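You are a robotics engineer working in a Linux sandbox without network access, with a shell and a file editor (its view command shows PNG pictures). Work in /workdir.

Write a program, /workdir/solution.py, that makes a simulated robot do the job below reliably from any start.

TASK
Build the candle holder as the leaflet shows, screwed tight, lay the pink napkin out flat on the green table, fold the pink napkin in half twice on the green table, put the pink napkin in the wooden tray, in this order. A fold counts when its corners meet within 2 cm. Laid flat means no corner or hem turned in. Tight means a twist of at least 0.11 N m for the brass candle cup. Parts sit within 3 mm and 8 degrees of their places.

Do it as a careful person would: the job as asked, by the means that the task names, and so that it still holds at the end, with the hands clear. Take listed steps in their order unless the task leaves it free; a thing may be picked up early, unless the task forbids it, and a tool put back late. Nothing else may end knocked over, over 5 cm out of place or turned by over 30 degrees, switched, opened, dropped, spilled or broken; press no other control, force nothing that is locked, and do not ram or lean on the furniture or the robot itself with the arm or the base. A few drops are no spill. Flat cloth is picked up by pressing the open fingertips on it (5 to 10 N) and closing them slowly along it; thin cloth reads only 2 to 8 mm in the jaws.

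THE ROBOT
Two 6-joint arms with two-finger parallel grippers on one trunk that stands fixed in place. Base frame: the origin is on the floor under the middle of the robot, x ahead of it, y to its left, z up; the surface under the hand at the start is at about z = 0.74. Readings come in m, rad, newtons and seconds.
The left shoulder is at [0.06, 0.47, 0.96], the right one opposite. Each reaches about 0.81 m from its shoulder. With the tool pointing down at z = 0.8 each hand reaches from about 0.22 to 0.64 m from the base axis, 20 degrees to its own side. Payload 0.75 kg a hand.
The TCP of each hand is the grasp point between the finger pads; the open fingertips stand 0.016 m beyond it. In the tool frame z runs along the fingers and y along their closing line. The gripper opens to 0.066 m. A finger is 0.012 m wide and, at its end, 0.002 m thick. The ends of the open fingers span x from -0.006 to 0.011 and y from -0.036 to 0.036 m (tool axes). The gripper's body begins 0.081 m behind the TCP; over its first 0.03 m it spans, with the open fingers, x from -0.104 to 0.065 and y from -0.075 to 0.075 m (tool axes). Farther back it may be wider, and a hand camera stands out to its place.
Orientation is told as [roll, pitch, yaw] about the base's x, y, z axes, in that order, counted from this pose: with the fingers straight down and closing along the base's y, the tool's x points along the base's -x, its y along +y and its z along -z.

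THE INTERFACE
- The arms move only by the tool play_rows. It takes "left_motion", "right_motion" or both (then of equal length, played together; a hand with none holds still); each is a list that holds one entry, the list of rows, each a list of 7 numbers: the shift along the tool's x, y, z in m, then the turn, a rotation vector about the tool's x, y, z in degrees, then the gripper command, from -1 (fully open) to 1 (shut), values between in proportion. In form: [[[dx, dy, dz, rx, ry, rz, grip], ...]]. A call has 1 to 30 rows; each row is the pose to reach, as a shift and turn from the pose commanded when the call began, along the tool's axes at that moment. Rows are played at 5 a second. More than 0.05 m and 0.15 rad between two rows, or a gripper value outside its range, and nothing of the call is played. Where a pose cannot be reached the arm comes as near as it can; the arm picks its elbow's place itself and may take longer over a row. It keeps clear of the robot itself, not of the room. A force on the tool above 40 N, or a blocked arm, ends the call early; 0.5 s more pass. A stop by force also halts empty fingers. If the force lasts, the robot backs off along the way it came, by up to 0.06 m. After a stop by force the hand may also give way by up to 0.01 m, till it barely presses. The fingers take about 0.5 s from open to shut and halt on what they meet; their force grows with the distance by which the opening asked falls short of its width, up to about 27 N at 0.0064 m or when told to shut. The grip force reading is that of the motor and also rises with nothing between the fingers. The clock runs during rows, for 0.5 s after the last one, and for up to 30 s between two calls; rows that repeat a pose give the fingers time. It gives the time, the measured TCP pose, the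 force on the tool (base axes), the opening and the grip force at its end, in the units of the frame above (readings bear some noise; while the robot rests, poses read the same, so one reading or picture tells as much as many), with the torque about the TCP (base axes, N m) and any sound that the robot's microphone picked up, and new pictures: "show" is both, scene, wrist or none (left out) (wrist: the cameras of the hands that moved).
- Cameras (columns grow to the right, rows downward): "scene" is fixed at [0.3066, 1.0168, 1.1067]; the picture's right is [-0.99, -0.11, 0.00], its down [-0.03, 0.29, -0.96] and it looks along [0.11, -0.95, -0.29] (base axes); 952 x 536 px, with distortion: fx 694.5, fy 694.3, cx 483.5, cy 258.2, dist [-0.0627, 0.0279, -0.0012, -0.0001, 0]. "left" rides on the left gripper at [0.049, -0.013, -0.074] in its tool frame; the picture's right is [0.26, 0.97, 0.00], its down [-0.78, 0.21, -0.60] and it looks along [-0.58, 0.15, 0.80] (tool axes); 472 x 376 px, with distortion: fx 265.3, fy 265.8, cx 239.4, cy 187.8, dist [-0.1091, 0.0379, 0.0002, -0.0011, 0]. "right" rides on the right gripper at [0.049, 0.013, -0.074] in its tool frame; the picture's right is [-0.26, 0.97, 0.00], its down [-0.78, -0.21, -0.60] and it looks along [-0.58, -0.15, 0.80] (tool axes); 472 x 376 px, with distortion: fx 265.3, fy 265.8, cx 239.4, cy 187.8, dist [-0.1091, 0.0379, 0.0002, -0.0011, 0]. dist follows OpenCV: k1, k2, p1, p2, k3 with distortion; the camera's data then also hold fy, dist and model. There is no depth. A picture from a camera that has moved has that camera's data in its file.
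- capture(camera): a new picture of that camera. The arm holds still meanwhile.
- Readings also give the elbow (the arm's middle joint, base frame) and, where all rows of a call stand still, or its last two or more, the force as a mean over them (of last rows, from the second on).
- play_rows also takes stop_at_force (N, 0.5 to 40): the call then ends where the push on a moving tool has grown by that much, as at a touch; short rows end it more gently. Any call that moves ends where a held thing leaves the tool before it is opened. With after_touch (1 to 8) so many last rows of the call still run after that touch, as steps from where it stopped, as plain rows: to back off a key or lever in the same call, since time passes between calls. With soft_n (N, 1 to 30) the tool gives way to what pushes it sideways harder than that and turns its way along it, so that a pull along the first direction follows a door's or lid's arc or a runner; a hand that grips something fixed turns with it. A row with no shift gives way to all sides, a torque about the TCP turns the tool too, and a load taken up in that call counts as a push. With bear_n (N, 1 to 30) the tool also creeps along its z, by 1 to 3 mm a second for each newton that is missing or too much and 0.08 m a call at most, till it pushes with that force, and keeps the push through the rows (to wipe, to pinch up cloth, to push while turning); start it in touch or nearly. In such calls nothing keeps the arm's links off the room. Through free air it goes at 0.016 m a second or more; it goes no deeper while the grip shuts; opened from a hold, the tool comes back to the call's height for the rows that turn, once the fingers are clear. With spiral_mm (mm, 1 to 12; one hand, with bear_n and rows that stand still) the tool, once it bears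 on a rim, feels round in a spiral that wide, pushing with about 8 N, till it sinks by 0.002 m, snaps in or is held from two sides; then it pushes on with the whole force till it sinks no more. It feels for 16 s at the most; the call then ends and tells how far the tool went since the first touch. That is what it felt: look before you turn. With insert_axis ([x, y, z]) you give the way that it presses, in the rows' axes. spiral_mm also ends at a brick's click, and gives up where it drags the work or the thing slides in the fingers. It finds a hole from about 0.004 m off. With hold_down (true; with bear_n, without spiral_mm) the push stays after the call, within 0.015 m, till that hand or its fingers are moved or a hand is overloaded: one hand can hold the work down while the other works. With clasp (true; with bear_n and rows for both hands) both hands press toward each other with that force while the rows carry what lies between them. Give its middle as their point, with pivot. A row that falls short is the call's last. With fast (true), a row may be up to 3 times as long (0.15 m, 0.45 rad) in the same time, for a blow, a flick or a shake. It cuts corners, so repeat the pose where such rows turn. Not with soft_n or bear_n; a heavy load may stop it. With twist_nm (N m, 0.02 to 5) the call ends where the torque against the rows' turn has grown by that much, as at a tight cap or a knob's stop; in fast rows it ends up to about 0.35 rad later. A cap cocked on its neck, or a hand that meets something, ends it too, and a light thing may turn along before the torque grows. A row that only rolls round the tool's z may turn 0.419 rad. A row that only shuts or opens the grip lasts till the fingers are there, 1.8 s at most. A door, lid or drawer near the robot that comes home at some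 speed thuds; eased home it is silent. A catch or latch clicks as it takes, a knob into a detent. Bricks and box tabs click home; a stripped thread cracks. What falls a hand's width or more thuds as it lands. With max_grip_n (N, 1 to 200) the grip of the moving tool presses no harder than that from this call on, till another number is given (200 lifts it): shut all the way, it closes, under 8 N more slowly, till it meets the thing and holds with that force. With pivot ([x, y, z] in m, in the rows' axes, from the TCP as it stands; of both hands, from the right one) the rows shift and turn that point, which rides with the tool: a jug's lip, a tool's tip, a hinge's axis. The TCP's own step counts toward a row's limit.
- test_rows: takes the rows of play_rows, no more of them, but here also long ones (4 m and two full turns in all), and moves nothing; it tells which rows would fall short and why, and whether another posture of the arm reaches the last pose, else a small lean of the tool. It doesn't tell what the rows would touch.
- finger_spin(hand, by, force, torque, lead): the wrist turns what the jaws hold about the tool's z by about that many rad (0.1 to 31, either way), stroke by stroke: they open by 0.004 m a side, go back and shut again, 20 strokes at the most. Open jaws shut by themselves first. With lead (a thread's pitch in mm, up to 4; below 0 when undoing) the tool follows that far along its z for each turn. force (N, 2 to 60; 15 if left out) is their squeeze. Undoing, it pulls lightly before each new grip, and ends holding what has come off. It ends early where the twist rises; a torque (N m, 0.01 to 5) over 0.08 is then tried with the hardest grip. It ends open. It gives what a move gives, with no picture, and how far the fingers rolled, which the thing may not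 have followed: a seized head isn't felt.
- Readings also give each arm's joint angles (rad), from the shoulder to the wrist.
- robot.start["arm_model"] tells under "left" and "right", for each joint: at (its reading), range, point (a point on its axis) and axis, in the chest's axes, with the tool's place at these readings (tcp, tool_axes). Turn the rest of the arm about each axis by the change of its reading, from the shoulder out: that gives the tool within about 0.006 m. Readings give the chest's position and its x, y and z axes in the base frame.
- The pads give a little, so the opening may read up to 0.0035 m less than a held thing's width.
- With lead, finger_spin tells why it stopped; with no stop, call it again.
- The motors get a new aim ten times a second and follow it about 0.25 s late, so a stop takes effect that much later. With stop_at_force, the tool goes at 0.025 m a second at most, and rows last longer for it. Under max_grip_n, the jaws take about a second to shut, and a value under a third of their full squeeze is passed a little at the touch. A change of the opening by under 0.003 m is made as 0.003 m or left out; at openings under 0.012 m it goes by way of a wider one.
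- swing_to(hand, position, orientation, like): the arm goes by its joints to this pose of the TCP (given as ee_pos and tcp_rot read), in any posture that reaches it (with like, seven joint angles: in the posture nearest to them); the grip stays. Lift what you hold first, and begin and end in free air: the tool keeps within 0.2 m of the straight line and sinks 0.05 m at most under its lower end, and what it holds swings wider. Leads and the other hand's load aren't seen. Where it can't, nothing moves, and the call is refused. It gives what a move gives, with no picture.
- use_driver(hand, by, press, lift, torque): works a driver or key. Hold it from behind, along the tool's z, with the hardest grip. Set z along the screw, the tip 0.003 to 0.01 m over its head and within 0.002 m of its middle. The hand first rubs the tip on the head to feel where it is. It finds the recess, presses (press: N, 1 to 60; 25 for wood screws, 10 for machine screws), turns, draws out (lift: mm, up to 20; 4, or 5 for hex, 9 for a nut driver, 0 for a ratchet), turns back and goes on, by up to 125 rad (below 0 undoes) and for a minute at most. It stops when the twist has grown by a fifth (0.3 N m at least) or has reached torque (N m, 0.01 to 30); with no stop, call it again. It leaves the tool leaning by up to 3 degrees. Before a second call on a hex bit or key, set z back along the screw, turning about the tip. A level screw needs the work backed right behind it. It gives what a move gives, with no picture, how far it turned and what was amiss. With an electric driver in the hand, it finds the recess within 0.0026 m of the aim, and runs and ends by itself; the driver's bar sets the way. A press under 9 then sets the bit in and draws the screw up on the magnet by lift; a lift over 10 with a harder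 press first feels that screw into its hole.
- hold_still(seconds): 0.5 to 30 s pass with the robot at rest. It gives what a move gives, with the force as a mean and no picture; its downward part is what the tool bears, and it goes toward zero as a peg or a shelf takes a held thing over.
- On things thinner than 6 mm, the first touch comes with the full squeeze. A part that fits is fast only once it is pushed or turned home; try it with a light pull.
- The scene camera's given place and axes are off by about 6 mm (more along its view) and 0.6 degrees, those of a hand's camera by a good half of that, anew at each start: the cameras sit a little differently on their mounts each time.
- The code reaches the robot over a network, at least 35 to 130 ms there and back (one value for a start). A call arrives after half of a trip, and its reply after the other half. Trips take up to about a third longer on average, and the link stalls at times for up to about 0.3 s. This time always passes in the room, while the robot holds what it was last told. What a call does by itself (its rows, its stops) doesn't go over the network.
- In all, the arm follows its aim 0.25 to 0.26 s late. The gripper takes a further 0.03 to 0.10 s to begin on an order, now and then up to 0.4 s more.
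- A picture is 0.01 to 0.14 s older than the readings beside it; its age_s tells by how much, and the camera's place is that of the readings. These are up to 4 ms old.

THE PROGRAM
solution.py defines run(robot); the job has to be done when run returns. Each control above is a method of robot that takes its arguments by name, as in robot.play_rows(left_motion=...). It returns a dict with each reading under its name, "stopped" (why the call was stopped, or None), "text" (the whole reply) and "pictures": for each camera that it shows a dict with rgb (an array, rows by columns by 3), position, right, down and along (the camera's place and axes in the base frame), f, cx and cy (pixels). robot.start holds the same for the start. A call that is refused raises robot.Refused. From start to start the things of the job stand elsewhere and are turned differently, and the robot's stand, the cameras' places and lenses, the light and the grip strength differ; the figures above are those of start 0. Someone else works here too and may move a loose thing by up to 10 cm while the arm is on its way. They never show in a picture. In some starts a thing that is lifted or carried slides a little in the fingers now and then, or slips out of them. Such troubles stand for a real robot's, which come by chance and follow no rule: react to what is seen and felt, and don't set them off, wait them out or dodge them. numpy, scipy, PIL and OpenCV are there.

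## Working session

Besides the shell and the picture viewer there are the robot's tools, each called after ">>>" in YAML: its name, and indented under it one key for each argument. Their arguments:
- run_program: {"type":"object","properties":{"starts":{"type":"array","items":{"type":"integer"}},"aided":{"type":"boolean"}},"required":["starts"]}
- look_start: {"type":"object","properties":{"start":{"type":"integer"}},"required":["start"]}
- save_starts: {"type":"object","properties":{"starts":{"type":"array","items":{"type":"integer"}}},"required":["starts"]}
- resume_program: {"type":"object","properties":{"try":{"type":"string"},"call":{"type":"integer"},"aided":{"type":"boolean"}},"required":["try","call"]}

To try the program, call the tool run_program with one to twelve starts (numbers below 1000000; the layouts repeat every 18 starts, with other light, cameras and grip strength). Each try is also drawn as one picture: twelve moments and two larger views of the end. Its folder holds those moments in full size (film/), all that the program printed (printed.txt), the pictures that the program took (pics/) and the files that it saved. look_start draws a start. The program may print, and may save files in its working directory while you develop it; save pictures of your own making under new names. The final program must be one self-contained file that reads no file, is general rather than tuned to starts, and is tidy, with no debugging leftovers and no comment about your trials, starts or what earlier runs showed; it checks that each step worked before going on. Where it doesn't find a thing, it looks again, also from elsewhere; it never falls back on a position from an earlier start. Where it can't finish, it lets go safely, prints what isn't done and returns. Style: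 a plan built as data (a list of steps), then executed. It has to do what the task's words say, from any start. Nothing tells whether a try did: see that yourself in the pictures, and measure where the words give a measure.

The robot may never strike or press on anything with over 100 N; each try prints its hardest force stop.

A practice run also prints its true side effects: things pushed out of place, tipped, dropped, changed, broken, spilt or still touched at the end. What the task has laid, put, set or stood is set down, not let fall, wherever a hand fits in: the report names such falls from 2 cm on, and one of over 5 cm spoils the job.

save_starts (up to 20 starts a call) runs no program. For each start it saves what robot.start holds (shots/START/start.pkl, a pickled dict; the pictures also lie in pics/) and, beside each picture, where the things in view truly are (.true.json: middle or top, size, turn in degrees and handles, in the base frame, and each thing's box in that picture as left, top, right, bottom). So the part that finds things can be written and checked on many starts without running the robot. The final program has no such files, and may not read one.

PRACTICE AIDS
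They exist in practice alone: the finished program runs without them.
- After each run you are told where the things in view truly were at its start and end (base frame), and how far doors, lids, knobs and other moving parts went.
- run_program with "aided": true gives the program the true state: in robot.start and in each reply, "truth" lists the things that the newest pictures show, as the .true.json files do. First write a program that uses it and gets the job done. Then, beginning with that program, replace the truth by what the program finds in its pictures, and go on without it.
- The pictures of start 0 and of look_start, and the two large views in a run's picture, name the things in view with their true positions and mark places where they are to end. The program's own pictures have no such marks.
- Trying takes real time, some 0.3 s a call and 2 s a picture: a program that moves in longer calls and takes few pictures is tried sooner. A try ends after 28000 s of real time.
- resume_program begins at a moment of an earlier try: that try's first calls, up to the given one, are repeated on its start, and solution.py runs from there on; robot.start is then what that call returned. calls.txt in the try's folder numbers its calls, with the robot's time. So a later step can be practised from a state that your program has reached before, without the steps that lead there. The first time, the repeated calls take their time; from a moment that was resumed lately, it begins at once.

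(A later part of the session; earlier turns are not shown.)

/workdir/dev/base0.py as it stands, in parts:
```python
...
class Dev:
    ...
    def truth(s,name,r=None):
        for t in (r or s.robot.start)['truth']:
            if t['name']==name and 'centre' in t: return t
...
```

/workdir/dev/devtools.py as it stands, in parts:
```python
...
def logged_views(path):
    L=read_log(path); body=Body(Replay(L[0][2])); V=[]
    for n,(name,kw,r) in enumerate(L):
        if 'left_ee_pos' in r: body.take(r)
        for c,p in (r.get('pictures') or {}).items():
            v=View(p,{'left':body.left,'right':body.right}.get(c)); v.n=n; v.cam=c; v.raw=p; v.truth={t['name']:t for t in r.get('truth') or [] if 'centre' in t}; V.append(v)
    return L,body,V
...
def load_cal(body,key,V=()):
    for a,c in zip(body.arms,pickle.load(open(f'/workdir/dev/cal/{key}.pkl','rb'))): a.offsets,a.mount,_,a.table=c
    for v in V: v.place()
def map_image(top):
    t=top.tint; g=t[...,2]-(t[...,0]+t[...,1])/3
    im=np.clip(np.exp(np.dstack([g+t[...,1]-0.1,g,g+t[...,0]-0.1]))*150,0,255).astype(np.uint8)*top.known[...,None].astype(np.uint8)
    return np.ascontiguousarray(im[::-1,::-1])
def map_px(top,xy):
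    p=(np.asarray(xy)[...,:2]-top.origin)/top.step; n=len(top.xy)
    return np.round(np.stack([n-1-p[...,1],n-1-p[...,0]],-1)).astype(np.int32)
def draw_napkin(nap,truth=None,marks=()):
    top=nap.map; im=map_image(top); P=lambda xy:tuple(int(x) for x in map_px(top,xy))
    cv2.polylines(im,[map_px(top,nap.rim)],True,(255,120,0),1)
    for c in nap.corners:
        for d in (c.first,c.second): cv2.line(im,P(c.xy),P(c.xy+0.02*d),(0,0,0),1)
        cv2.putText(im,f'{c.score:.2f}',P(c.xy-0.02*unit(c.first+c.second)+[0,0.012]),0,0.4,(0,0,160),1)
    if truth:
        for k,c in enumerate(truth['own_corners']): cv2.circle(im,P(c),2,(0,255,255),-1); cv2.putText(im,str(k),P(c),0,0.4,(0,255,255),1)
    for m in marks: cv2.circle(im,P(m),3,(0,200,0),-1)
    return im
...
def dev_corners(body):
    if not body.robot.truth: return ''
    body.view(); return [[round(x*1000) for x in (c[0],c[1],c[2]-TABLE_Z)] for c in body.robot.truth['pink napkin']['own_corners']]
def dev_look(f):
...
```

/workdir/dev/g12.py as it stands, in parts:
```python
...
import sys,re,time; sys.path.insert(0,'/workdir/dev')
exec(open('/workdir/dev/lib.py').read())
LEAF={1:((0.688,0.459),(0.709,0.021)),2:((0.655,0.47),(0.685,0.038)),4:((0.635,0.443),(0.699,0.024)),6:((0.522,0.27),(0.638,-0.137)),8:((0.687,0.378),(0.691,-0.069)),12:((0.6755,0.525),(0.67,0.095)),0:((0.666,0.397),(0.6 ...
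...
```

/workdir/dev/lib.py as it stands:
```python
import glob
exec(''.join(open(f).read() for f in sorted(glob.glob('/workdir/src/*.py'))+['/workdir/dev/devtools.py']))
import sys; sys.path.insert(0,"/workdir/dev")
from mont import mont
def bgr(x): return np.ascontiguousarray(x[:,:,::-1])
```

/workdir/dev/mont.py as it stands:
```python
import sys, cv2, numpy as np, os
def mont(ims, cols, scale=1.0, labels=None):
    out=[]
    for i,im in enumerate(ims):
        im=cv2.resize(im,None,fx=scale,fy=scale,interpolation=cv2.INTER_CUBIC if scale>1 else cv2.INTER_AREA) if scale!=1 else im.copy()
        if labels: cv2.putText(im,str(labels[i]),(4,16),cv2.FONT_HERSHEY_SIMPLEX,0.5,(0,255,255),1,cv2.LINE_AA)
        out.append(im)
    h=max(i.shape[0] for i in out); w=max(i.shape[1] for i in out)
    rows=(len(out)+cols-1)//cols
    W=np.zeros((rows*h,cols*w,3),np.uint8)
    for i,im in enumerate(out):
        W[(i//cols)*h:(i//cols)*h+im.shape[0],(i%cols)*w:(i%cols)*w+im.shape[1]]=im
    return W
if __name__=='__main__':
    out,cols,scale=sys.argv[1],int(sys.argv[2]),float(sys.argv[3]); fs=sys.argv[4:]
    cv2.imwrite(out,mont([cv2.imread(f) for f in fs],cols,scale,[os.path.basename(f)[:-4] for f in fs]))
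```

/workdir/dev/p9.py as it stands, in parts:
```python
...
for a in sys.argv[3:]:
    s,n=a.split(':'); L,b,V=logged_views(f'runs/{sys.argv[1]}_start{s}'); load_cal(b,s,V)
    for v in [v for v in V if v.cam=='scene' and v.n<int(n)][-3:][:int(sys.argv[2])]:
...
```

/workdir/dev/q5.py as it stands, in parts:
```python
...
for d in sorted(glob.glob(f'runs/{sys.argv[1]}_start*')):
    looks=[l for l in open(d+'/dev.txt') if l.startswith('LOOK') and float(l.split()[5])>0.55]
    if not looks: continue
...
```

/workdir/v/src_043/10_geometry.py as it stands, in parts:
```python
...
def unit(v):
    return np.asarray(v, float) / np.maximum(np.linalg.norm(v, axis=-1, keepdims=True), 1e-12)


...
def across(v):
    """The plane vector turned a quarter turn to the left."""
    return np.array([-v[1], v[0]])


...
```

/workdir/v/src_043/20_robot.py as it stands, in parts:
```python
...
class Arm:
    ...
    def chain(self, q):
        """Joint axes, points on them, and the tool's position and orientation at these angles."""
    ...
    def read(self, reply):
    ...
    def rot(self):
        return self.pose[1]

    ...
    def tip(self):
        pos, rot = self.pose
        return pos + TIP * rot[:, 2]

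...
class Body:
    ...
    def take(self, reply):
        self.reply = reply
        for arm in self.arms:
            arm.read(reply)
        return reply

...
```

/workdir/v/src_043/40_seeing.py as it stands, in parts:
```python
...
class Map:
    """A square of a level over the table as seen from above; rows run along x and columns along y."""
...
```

View /workdir/v/a.png

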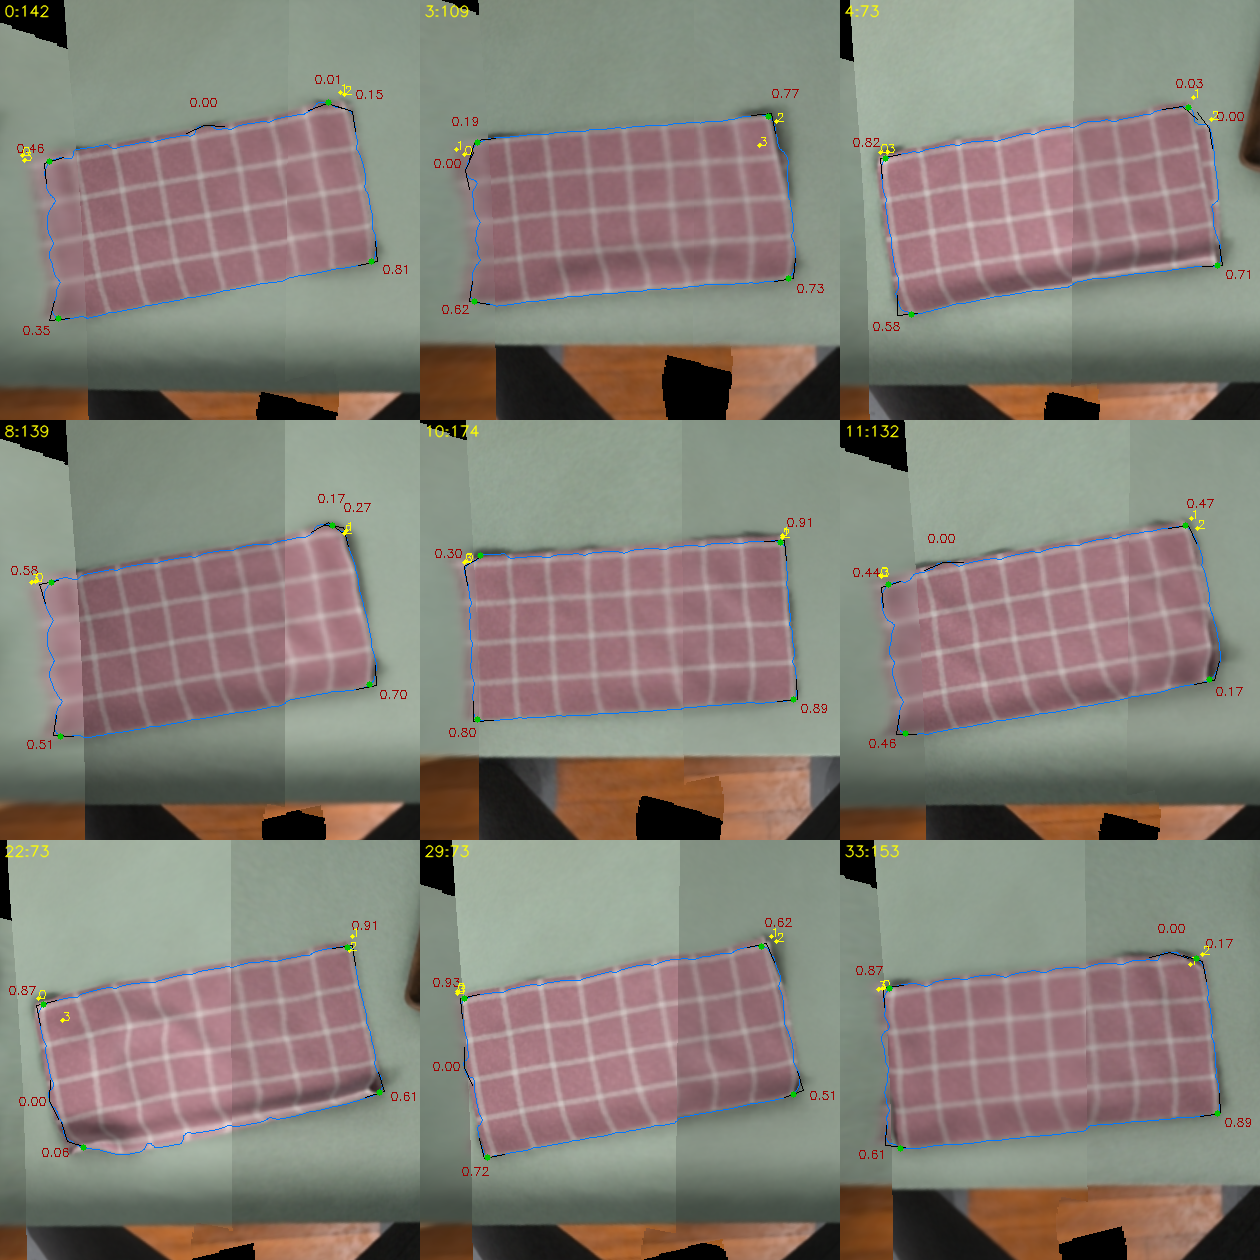

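```bash
cd /workdir; cat > dev/s3.py <<'E'
"""close-ups before the second fold's pinch, from above, with the aim and the true centre lines"""
exec(open('/workdir/dev/lib.py').read())
ims=[];names=[]
for s in sys.argv[2:]:
    d=f'runs/{sys.argv[1]}_start{s}'; T=open(d+'/dev.txt').read().split('\n')
    i=T.index('W STEP fold the napkin in half again'); ns=[]
    for j in range(i,len(T)):
        if T[j].startswith('W line'): ns.append((int(T[j-1].split(']')[0].split('[')[1]),np.array(T[j].split('[')[1].strip(']').split(),float)))
        if len(ns)==2: break
    L,b,V=logged_views(d); load_cal(b,s,V)
    for n,sh in ns:
        v=[v for v in V if v.n==n][0]; pos,rot=v.arm.chain(np.zeros(6))[2:]
        r=L[n-1][2] if 'left_ee_pos' in L[n-1][2] else L[n-2][2]; b.take(r); tip=v.arm.tip; way=unit(v.arm.rot[:2,1])
        top=Map([v],tip[:2],0.07,0.003,0.0004); im=map_image(top); P=lambda xy:tuple(int(x) for x in map_px(top,xy))
        c=np.array([x for x in V if x.n<=n and 'pink napkin' in x.truth][-1].truth['pink napkin']['own_corners'])[:,:2]
        left=c[:,1]>c[:,1].mean(); 
        for k in range(4):
            if left[k]:
                o=[j for j in ((k+1)%4,(k-1)%4) if not left[j]][0]; m=(c[k]+c[o])/2; u=across(unit(c[k]-c[o]))
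                cv2.line(im,P(m+0.2*u),P(m-0.2*u),(0,255,255),1)
        for sg in(1,-1): cv2.line(im,P(tip[:2]+sh+sg*0.028*way+0.006*across(way)),P(tip[:2]+sh+sg*0.028*way-0.006*across(way)),(0,0,0),3)
        cv2.circle(im,P(tip[:2]+sh),3,(255,0,0),-1); cv2.circle(im,P(tip[:2]),3,(0,160,0),-1)
        ims.append(im); names.append(f'{s} {v.cam}')
    del L,V
cv2.imwrite('v/a.png',mont(ims,4,1.0,names))
E
python3 dev/s3.py 044 8 11 33 29 0 10 4 3
```

```text
(no output)
```

View /workdir/v/a.png

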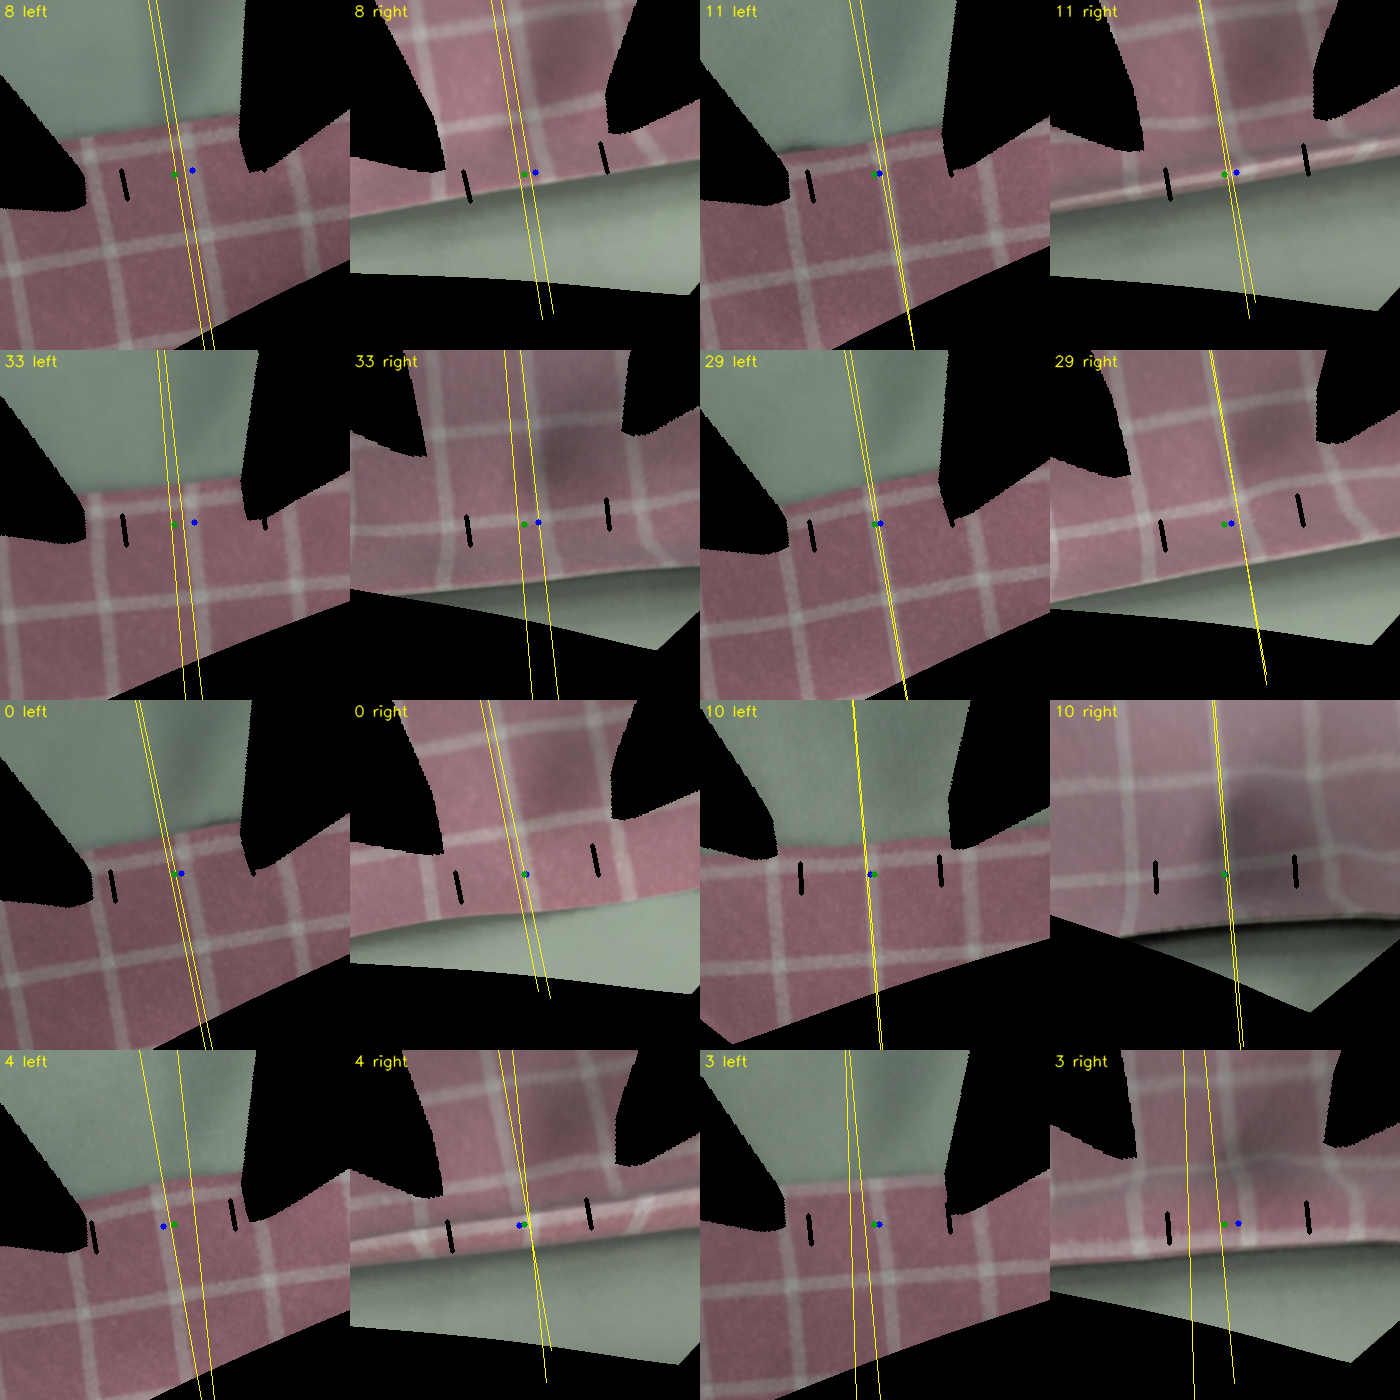

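```bash
cd /workdir; wc -l src/*.py; cat src/65_napkin.py
```

```text
   149 src/10_geometry.py
   396 src/20_robot.py
    80 src/25_planning.py
   240 src/30_calibration.py
    91 src/40_seeing.py
   244 src/50_parts_seeing.py
   455 src/55_holder.py
   156 src/60_napkin_seeing.py
   406 src/65_napkin.py
    58 src/80_plan.py
  2275 total
# --------------------------------------------------------------------------------------------
# Laying out, folding and putting away the napkin
# --------------------------------------------------------------------------------------------

NEAR, FAR = -1, 1       # the hem by which the napkin is swept out
HEM_GAP = 0.05          # of the fingers as they pinch a hem
HEM_SPAN = 0.208        # of the hands as they hold a hem taut
HEM_DROP = 0.28         # how far the napkin then hangs down, about
FOLD_DROP = 0.142       # and how far it hangs from a crease
EMPTY = 0.0008          # shut fingers read less than this if they hold no cloth
WEDGED = 0.0075         # and more than this if a crease stands crosswise between them


def drawn_back(arm, pose, height, way):
    """A pose raised, and moved toward the arm's shoulder but not over the stand."""
    pos = pose[0] + np.r_[-way * toward(arm.bearing(pose[0])), height]
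    return np.maximum(pos, [min(pose[0][0], 0.26), -np.inf, -np.inf]), pose[1]


def square(centre, angle):
    """The corners of the napkin lying flat, in the order of Napkin.quad."""
    return centre + SIDE / 2 * np.array([(-1, 1), (-1, -1), (1, -1), (1, 1)]) @ turn(UP * angle)[:2, :2].T


class Folder:
    """Both hands' work on the napkin."""

    def __init__(self, body, room, views):
        self.body, self.room = body, room
        self.napkin = Napkin(views, room.map.outline(grown(room.map.anywhere(is_pink) & ~room.map.anywhere(is_table), 2)).mean(0), 0.18)
        self.swept = [FAR]      # the hems by which it has been swept out
        self.closed = None      # the heading from its middle to its closed corner, once it is folded twice
        self.site = None        # the centre and heading of the square where it is laid out

    # Seeing

    def look(self):
        """See the napkin anew from both sides, and from more places until it shows whole."""
        body, centre, views, napkin = self.body, self.napkin.centre, [], None
        for back, yaw, lean, aside in ((0.04, 1.8, 0.3, 0), (0.16, 1.2, -0.15, 0), (0.04, 1.8, 0.3, -0.2), (0.04, 1.8, 0.3, 0.2)):
            x, y = np.clip(centre + [0, aside], (0.39, -0.12), (0.5, 0.12))
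            body.travel({arm: (at((x - back, y + 0.24 * arm.side), 0.31), attitude(-yaw * arm.side, lean)) for arm in body.arms}, grip=-1)
            views += [body.view(arm) for arm in body.arms]
            try:
                napkin = Napkin(views, centre)
            except Again:
                centre = np.array([x, y])
                continue
            centre = napkin.centre
            if napkin.whole:
                break
        if not napkin:
            raise Failed("the napkin is not to be seen")
        self.napkin = napkin
        dev_look(self)
        return napkin

    def look_at_tray(self):
        """Views of the tray from two sides."""
        arm, centre, views = self.body.right, self.room.tray[0] if self.room.tray else np.array([0.48, -0.33]), []
        for yaw in (0.9, -0.6):
            self.body.travel({arm: arm.reaching(at(centre - 0.08 * toward(yaw), 0.26), attitude(yaw, -0.2))}, grip=-1)
            views.append(self.body.view(arm))
        return views, centre

    def find_tray(self):
        tray = find_tray(*self.look_at_tray())
        say("W tray", tray, self.room.tray, self.body.robot.truth.get("wooden tray", {}).get("centre"))
        self.room.tray = tray or self.room.tray
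        if not self.room.tray:
            raise Again("the tray is not to be seen")

    # Planning

    def plan(self, stations, stiffness=0.3):
        """The cost and the poses for these stations, clear of all that stands on the table."""
        boxes = [Box(box.middle, box.axes, box.half + 0.008) for box in self.room.boxes()]
        return plan_hands(stations, [TABLE] + boxes, stiffness)

    def sites(self, half, run_up, easiest, work):
        """Centres and headings where a rectangle has room and the hands can do their work, the best first.

        The run-up lies beyond its side along the heading. The search starts from the sites that suit the
        arms best, each as x, y and heading. For a site, work gives the lists of stations that must be in reach.
        """
        ranked = []
        for (x, y, angle), dx, dy, swing in itertools.product(easiest, range(-2, 8), range(-5, 9), range(-2, 3)):
            site = np.array([x + 0.0125 * dx, y + 0.016 * dy]), angle + 0.1 * swing
            room, edge = self.room.clearance(*site, half)
            if room > 0.004 and edge > 0.015:
                beyond = self.room.clearance(site[0] + toward(site[1]) * half[0], site[1], (run_up, half[1] - 0.02))[0]
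                tight = max(0.035 - room, 0) + max(0.03 - edge, 0) + 0.3 * max(0.01 - beyond, 0)
                ranked.append((tight + 0.007 * norm([dx, dy, swing]), site))
        for _, site in sorted(ranked, key=lambda entry: entry[0])[:250]:
            if all(self.plan(job[::-1])[1] for job in work(site)):
                yield site

    def hem_stations(self, site, hem, span):
        """For the hands that hold a hem: to let the napkin hang, trail it over the site and spread the hem."""
        centre, angle = site
        steps = [(-0.21, HEM_DROP + 0.04, 0, 0.6), (-0.21, HEM_DROP + 0.02, 0, 0.6), (-0.14, HEM_DROP, 0, 0.6),
                 (-0.06, HEM_DROP - 0.025, 0, 0.6), (0.03, 0.13, 0, 0.3), (0.12, 0.02, 0, 0),
                 (0.123, 0.001, -0.026, 0), (0.157, 0.001, HEM_GAP + 0.037, 0)]
        return [in_line(self.body.arms, centre + toward(angle) * hem * way, across(toward(angle)), max(span + wider, 0.175),
                        height, angle + math.pi / 2, 0, slack) for way, height, wider, slack in steps]

    def corner_stations(self, corners, diagonal):
        """For shut fingers just inside the ends of one diagonal, of corners in the order of Napkin.quad."""
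        left, right = corners[[0, 2] if diagonal else [3, 1]]
        return in_line(self.body.arms, (left + right) / 2, unit(left - right), norm(left - right) - 0.03, 0.001, math.pi / 2, 0, 0.6)

    def crease_stations(self, site, span, steps):
        """For the hands that hold a crease across a site's heading. A span below zero swaps the hands."""
        centre, angle = site
        return [in_line(self.body.arms, centre + toward(angle) * way, across(toward(angle)), span, height, angle, tilt, slack)
                for way, height, tilt, slack in steps]

    def lifting(self, site, span):
        """Stations to take a crease and lift it."""
        return (self.crease_stations(site, span, [(0, 0.001, 0, 0)])
                + self.crease_stations(site, span + math.copysign(0.003, span), [(0, FOLD_DROP + 0.03, 0, 0.9)]))

    def laying(self, site, span):
        """Stations to trail the hanging halves over a site and lay their crease along its side."""
        return self.crease_stations(site, span + math.copysign(0.003, span), [(0.15, FOLD_DROP + 0.028, 0, 0.9), (0.14, FOLD_DROP + 0.01, 0, 0.9),
                                                 (0.04, FOLD_DROP - 0.035, 0.25, 0.9), (-0.055, 0.013, 0.5, 0.3)])

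    # Moving

    def onto_line(self, arm, pose):
        """The pose just below an arm's hand, shifted so that the nearest white line runs midway between its fingers."""
        way = unit(pose[1][:2, 1])
        offset = line_offset(self.body.view(arm), (pose[0] + TIP * pose[1][:, 2])[:2], way)
        say("W line", arm.name, (offset * way).round(4))
        return pose[0] + np.r_[offset * way, 0], pose[1]

    def come_down(self, poses, gap, press, astride=False):
        """Bring the fingertips down on the cloth from above, astride a white line if asked, and press; an idle hand is parked."""
        body = self.body
        body.travel({arm: drawn_back(arm, poses[arm], 0.16, 0.07) if arm in poses else park_pose(arm) for arm in body.arms})
        body.move({arm: [drawn_back(arm, pose, 0.14, 0.02), raised(pose, 0.025)] for arm, pose in poses.items()}, grip=grip_for(gap))
        if astride:
            poses.update({arm: self.onto_line(arm, pose) for arm, pose in poses.items()})
        body.move({arm: [raised(pose, 0.007)] for arm, pose in poses.items()}, speed=0.05)
        body.follow({arm: [raised(pose, 0.003), pose, pose, pose] for arm, pose in poses.items()}, press=[0, 0, press / 2, press])

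    def rise(self, arms, shift=(0, 0)):
        """Lift the hands off the cloth and apart."""
        self.body.move({arm: [(arm.pos + np.r_[shift, 0.05], arm.rot)] for arm in arms}, speed=0.1)
        self.body.move({arm: [drawn_back(arm, arm.pose, 0.09, 0.02), drawn_back(arm, arm.pose, 0.11, 0.07)] for arm in arms})

    def gather(self, arms, wide, narrow):
        """Close the fingers slowly from one gap to another."""
        widths = np.arange(wide - 0.004, max(narrow - 0.001, 0.0125), -0.004)
        if narrow:
            self.body.still(arms, [grip_for(width) for width in widths])
        elif self.body.still(arms, [grip_for(width) for width in widths] + [1, 1]):
            self.body.still(arms, [1, 1])

    def pinch(self, poses, gap, press, astride=False, ease=0.0):
        """Pinch up the cloth under the fingertips, and make sure that each hand has it.

        Fingers that stop pressing at the gap ease, and only then shut, also get the layer beneath.
        """
        body = self.body
        self.come_down(poses, gap, press, astride)
        f = [round(arm.force[2]) for arm in poses]
        self.gather(poses, gap, ease)
        body.follow({arm: [pose, pose, raised(pose, 0.002), raised(pose, 0.004)] for arm, pose in poses.items()}, press=[press / 2, press / 4, 0, 0])
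        if ease:
            self.gather(poses, ease, 0)
        w = [arm.width for arm in poses]
        if ease and max(w) > WEDGED:
            self.release(poses)
            raise Again("the layers have wedged between the fingers")
        body.move({arm: [raised(pose, 0.025)] for arm, pose in poses.items()}, speed=0.08)
        say("W pinch", f, w, [arm.width for arm in poses])
        if min(arm.width for arm in poses) < EMPTY:
            body.move({arm: [raised(pose, 0.008)] for arm, pose in poses.items()}, speed=0.08)
            self.release(poses)
            raise Again("the fingers have not got the napkin")

    def carry(self, path, speed, rest=0):
        """Carry the cloth through a list of {arm: pose}. Tells whether each hand still has it."""
        if self.body.move(legs(path), speed=speed, rest=rest):
            self.body.move(legs(path[-1:]), speed=speed)
        say("W carried", [arm.width for arm in path[0]], dev_corners(self.body))
        return min(arm.width for arm in path[0]) > EMPTY

    def release(self, arms, shift=(0, 0)):
        self.body.still(arms, [grip_for(0.02), grip_for(0.033)])
        self.rise(arms, shift)

    def drag(self, start, end, gap=0, press=2.5, speed=0.06):
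        """Press the fingers on the cloth and slide it over the table."""
        self.come_down(start, gap, press)
        say("W down", [(1000 * (arm.pos - pose[0])).round() for arm, pose in start.items()], [arm.force.round() for arm in start])
        for _ in range(3):
            self.body.move(legs([end]), speed=speed, press=press)
            say("W slid", [(1000 * (arm.pos - pose[0])).round() for arm, pose in end.items()], [arm.force.round() for arm in start])
            if max(norm((pose[0] - arm.pos)[:2]) for arm, pose in end.items()) < 0.004:
                break
        self.rise(end)

    def tug(self, places, shift):
        """Slide the napkin with one hand, by the first of these places where a hand can do that."""
        for xy in places:
            poses = min((self.plan([{arm: Station(at(xy + share * shift, 0.001), math.pi / 2, 0, 0.6)} for share in (0, 1)])
                         for arm in self.body.arms), key=lambda plan: plan[0])[1]
            if poses:
                say("W tug", xy, shift)
                return self.drag(*poses)
        raise Failed("the napkin is out of reach")

    # Steps

    def uncover(self):
        """Pull the napkin off any part that lies under it."""
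        for part in PARTS:
            xy = self.room.places[part]
            for _ in range(3):
                cloth = self.napkin.map.xy[self.napkin.map.anywhere(is_pink) & grown(self.napkin.mask, -5)]
                far = np.linalg.norm(cloth - xy, axis=1)
                if far.min() > part.radius + 0.003:
                    break
                way = unit(self.napkin.centre - xy)
                order = np.argsort(np.linalg.norm(cloth - xy - way * (part.radius + 0.03), axis=1))
                self.tug(cloth[order[:3000:300]], 0.06 * way)
                self.look()
        self.body.travel({arm: park_pose(arm) for arm in self.body.arms})

    def choose_site(self):
        """Find the square where the napkin is to be laid out."""
        def work(site):
            return ([self.hem_stations(site, hem, HEM_SPAN) for hem in (NEAR, FAR)]
                    + [[self.corner_stations(square(*site), diagonal)] for diagonal in (0, 1)])

        self.site = next(self.sites((SIDE / 2, SIDE / 2), 0.05, [(0.412, 0, 0)], work), None)
        say("W site", self.site)
        if not self.site:
            raise Failed("there is no room to lay out the napkin")

    def plan_sweep(self):
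        """The likeliest hem whose ends the hands can reach, and the poses to take it and sweep the napkin out; or None."""
        arms, napkin, (centre, angle) = self.body.arms, self.napkin, self.site
        stale = {hem: 0.6 * (self.swept[-1] == hem) + 3 * (self.swept[-2:] == [hem] * 2) for hem in (NEAR, FAR)}
        hems = sorted((stale[hem] - score, hem, first, last) for hem in stale for score, first, last in napkin.hems(hem * toward(angle)))
        level = angle + math.pi / 2
        for (cost, hem, first, last), swing in itertools.product(hems, (0, 0.3, 0.6)):
            places, lines = np.stack([napkin.spot(first + 30), napkin.spot(last - 30)][::-hem], 1)
            middle, chord = places.mean(0), places[0] - places[1]
            turned = wrap(heading(chord) - level)
            askew = turned + np.array([wrap(heading(hem * line) - heading(chord)) for line in lines])
            askew -= np.clip(askew, -swing, swing)
            stations = [{arm: Station(at(xy, 0.001), level + own) for arm, xy, own in zip(arms, places, askew)}]
            if not self.plan(stations)[1]:
                continue
            span = np.clip((last - first) * napkin.map.step - 0.095, 0.175, HEM_SPAN)
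            start, end = middle - 0.015 * hem * toward(angle + turned), (middle + centre - 0.21 * hem * toward(angle)) / 2
            for share, slack in ((0, 0.45), (0.5, 0.6), (1, 0.6)):
                wide = span + (1 - share) * min(norm(chord) + 0.02 - span, 0)
                stations.append(in_line(arms, start + share * (end - start), toward(level + (1 - share) * turned), wide, 0.07 + 0.2 * share, 0, 0, slack))
                for arm, own in zip(arms, askew):
                    stations[-1][arm].closing = level + (1 - share) * (own + turned) / 2
            poses = self.plan(stations + self.hem_stations(self.site, hem, span))[1]
            if poses:
                say("W sweep", hem, last - first, swing, round(turned, 2), round(-cost, 2), *places)
                for arm, own in zip(arms, askew):      # a leaning hand holds the pinched ridge up or down
                    ridge = poses[0][arm][1].T @ np.r_[across(hem * toward(level + own)), 0]
                    for held in poses[-7:-4]:
                        held[arm] = raised(held[arm], -0.032 * (held[arm][1] @ ridge)[2])
                return hem, poses
        return None

    def sweep(self, hem, poses):
        """Lift the napkin by a hem, trail it over the table, and spread that hem as the fingers open."""
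        body, (down, spread) = self.body, poses[-2:]
        self.pinch(poses[0], HEM_GAP, 7)
        self.swept.append(hem)
        self.carry(poses[1:-6], 0.15, rest=3)
        self.carry(poses[-6:-2], 0.14)
        self.carry([down], 0.05)
        body.follow({arm: [pose] * 2 for arm, pose in down.items()}, press=[1, 2])
        body.follow({arm: [between(down[arm], spread[arm], k / 8) for k in range(1, 9)] for arm in body.arms},
                    grip=[grip_for(width) for width in np.minimum(0.014 + 0.0072 * np.arange(8), 0.05)], press=2)
        self.rise(body.arms)

    def square_up(self):
        """Draw the ends of the slacker diagonal out to where they belong."""
        quad, (centre, angle) = self.napkin.quad, self.site
        spokes = quad - quad.mean(0)
        own = heading([dot(spokes, square(0, 0)).sum(), dot(spokes, square(0, math.pi / 2)).sum()])
        diagonal = int(self.napkin.diagonals.argmin() == 0)
        for share in (0.2, 0.6, 1.0):
            site = quad.mean(0) + share * (centre - quad.mean(0)), own + share * (angle - own)
            poses = self.plan([self.corner_stations(corners, diagonal) for corners in (quad, square(*site))])[1]
            if poses and (min(self.room.clearance(*site, (SIDE / 2, SIDE / 2))) > 0.008 or share == 1):
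                say("W square", diagonal, share, site)
                return self.drag(*poses)

    def lay_flat(self):
        """Sweep the napkin out by one hem after another, and draw it square, until it lies flat."""
        napkin = self.look()
        for _ in range(16):
            if sweep := self.plan_sweep():
                self.sweep(*sweep)
            else:
                inner = napkin.rim[::40] + 0.02 * unit(napkin.centre - napkin.rim[::40])
                way = unit(self.site[0] - napkin.centre)
                self.tug(inner[np.argsort(-inner @ way)], 0.1 * way)
            napkin = self.look()
            for _ in range(4):
                if napkin.is_open() and not napkin.is_flat():
                    self.square_up()
                    napkin = self.look()
            if napkin.is_flat():
                return
        raise Failed("the napkin does not come to lie flat")

    def fold(self, start, span, sites, gap, ease=0.0):
        """Pinch a crease across the heading of start, lift it so that the halves hang together, and lay them down.

        They go onto that site where the hands change their lean least; its heading is returned.
        """
        plans = []
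        for site in itertools.islice(sites, 25):
            midway = (start[0] + site[0] + 0.15 * toward(site[1])) / 2, start[1] + wrap(site[1] - start[1]) / 2
            cost, poses = self.plan(self.lifting(start, span) + self.lifting(midway, span)[1:] + self.laying(site, span), 60)
            if poses:
                plans.append((cost + 0.005 * len(plans), poses, site))
        if not plans:
            raise Undone("the napkin lies out of reach for folding")
        _, poses, site = min(plans, key=lambda plan: plan[0])
        say("W fold", start, site, round(span, 3), [[round(math.asin(p[arm][1][2, 0] / math.hypot(p[arm][1][2, 0], p[arm][1][2, 2])), 1) for p in poses] for arm in self.body.arms])
        self.pinch(poses[0], gap, 7, True, ease)
        self.carry(poses[1:-2], 0.12, rest=3)
        self.carry(poses[-2:], 0.12)
        self.release(self.body.arms, -0.015 * toward(site[1]))
        return site[1]

    def fold_once(self):
        """Fold the far half onto the near one, and lay them aslant, so that both hands reach the next crease."""
        def work(site):
            return ([self.lifting((site[0] + [0.008, stray], site[1] + math.pi / 2), 0.044 - SIDE / 2) for stray in (-0.014, 0.014)]
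                    + [self.laying(site, SIDE - 0.032)])

        if not self.napkin.is_flat():
            raise Undone("the napkin does not lie flat")
        near_left, near_right, far_right, far_left = quad = self.napkin.quad
        line = (near_left + far_left - near_right - far_right) / 2
        sites = self.sites((SIDE / 4, SIDE / 2), 0.06, [(0.395, 0.07, 0.28)], work)
        self.fold((quad.mean(0), heading(line) - math.pi / 2), norm(line) - 0.032, sites, 0.048)
        if not self.look().is_folded(SIDE / 2, SIDE):
            raise Undone("the halves of the napkin do not meet")

    def fold_again(self):
        """Fold both layers in half, and lay them with their closed corner toward the tray, in reach of the right hand."""
        def work(site):
            lead = site[1] + 0.75 * math.pi
            return [[{self.body.right: Station(at(site[0] + 0.085 * toward(lead) + 0.008, 0.001), lead + math.pi / 2)}], self.laying(site, span)]

        napkin = self.napkin
        if not napkin.is_folded(SIDE / 2, SIDE) or napkin.sizes[0] > napkin.sizes[1]:
            raise Undone("the napkin does not lie folded in half")
        inset, ease = [(0.016, 0.024), (0.028, 0.024), (0.016, 0.02), (0.028, 0.02)][dev_variant(self.body) % 10]
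        middle, span = napkin.middle + (inset - 0.016) / 2 * toward(napkin.angle), inset + 0.016 - min(napkin.sizes[0], SIDE / 2)
        sites = self.sites((SIDE / 4, SIDE / 4), 0.07, [(0.39, 0, math.pi - 0.2)], work)
        self.closed = self.fold((middle, napkin.angle + math.pi / 2), span, sites, 0.056, ease) + 0.75 * math.pi
        if not self.look().is_folded(SIDE / 2, SIDE / 2):
            say("W NOT FOLDED")

    def plan_carry(self):
        """Poses to draw the folded napkin by its closed corner along a curve, over the tray's rim and into a corner of it."""
        arm, napkin, (centre, angle) = self.body.right, self.napkin, self.room.tray
        lead = self.closed + wrap(4 * (napkin.angle + math.pi / 4 - self.closed)) / 4
        start = napkin.rim[(napkin.rim @ toward(lead)).argmax()] - 0.028 * toward(lead)
        share, plans = np.linspace(0, 1, 41), []
        for way, swing in itertools.product(angle - math.pi * np.array([0.75, 0.25]), (0, -0.4, 0.4, -0.8, 0.8)):
            end = centre + 0.085 * toward(way)
            knots = [start, start + 0.08 * toward(lead), end - 0.2 * toward(way), end]
            curve = sum(math.comb(3, k) * np.outer(share ** k * (1 - share) ** (3 - k), knot) for k, knot in enumerate(knots))
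            headings = np.unwrap([heading(step) for step in np.gradient(curve, axis=0)])
            gone = np.r_[0, np.cumsum(np.linalg.norm(np.diff(curve, axis=0), axis=1))]
            heights = np.minimum(np.minimum(0.001 + 0.8 * gone, 0.08), 0.016 + 0.6 * (gone[-1] - gone))
            path = list(zip(curve, heights, headings))[::4] + [(end, TRAY_FLOOR + 0.002, headings[-1])]
            cost, poses = self.plan([{arm: Station(at(xy, height), turned + swing + math.pi / 2, 0, 0.45 * (height > 0.02))} for xy, height, turned in path], 3)
            if poses:
                plans.append((cost + np.abs(np.diff(headings)).sum() + 2 * abs(swing), poses, way))
        if not plans:
            raise Failed("the folded napkin is out of reach")
        say("W carry kind", round(lead, 2), [(round(float(p[0]), 2), round(float(p[2]), 2)) for p in sorted(plans, key=lambda p: p[0])[:2]])
        return min(plans, key=lambda plan: plan[0])[1]

    def put_in_tray(self):
        arm, poses = self.body.right, self.plan_carry()
        gap, press, ease = [(0.045, 9, 0), (0.056, 7, 0.024)][dev_variant(self.body) // 10]
        self.pinch(poses[0], gap, press, False, ease)
        self.carry(poses[1:3], 0.1)
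        self.carry(poses[3:5], 0.1)
        self.carry(poses[5:-1], 0.1)
        self.body.follow({arm: [poses[-1][arm]] * 2}, press=[1, 2])
        self.body.still([arm], [grip_for(width) for width in np.linspace(0.014, 0.05, 6)])
        self.rise([arm])
        views, centre = self.look_at_tray()
        self.napkin = Napkin(views, centre)
        dev_look(self)
```

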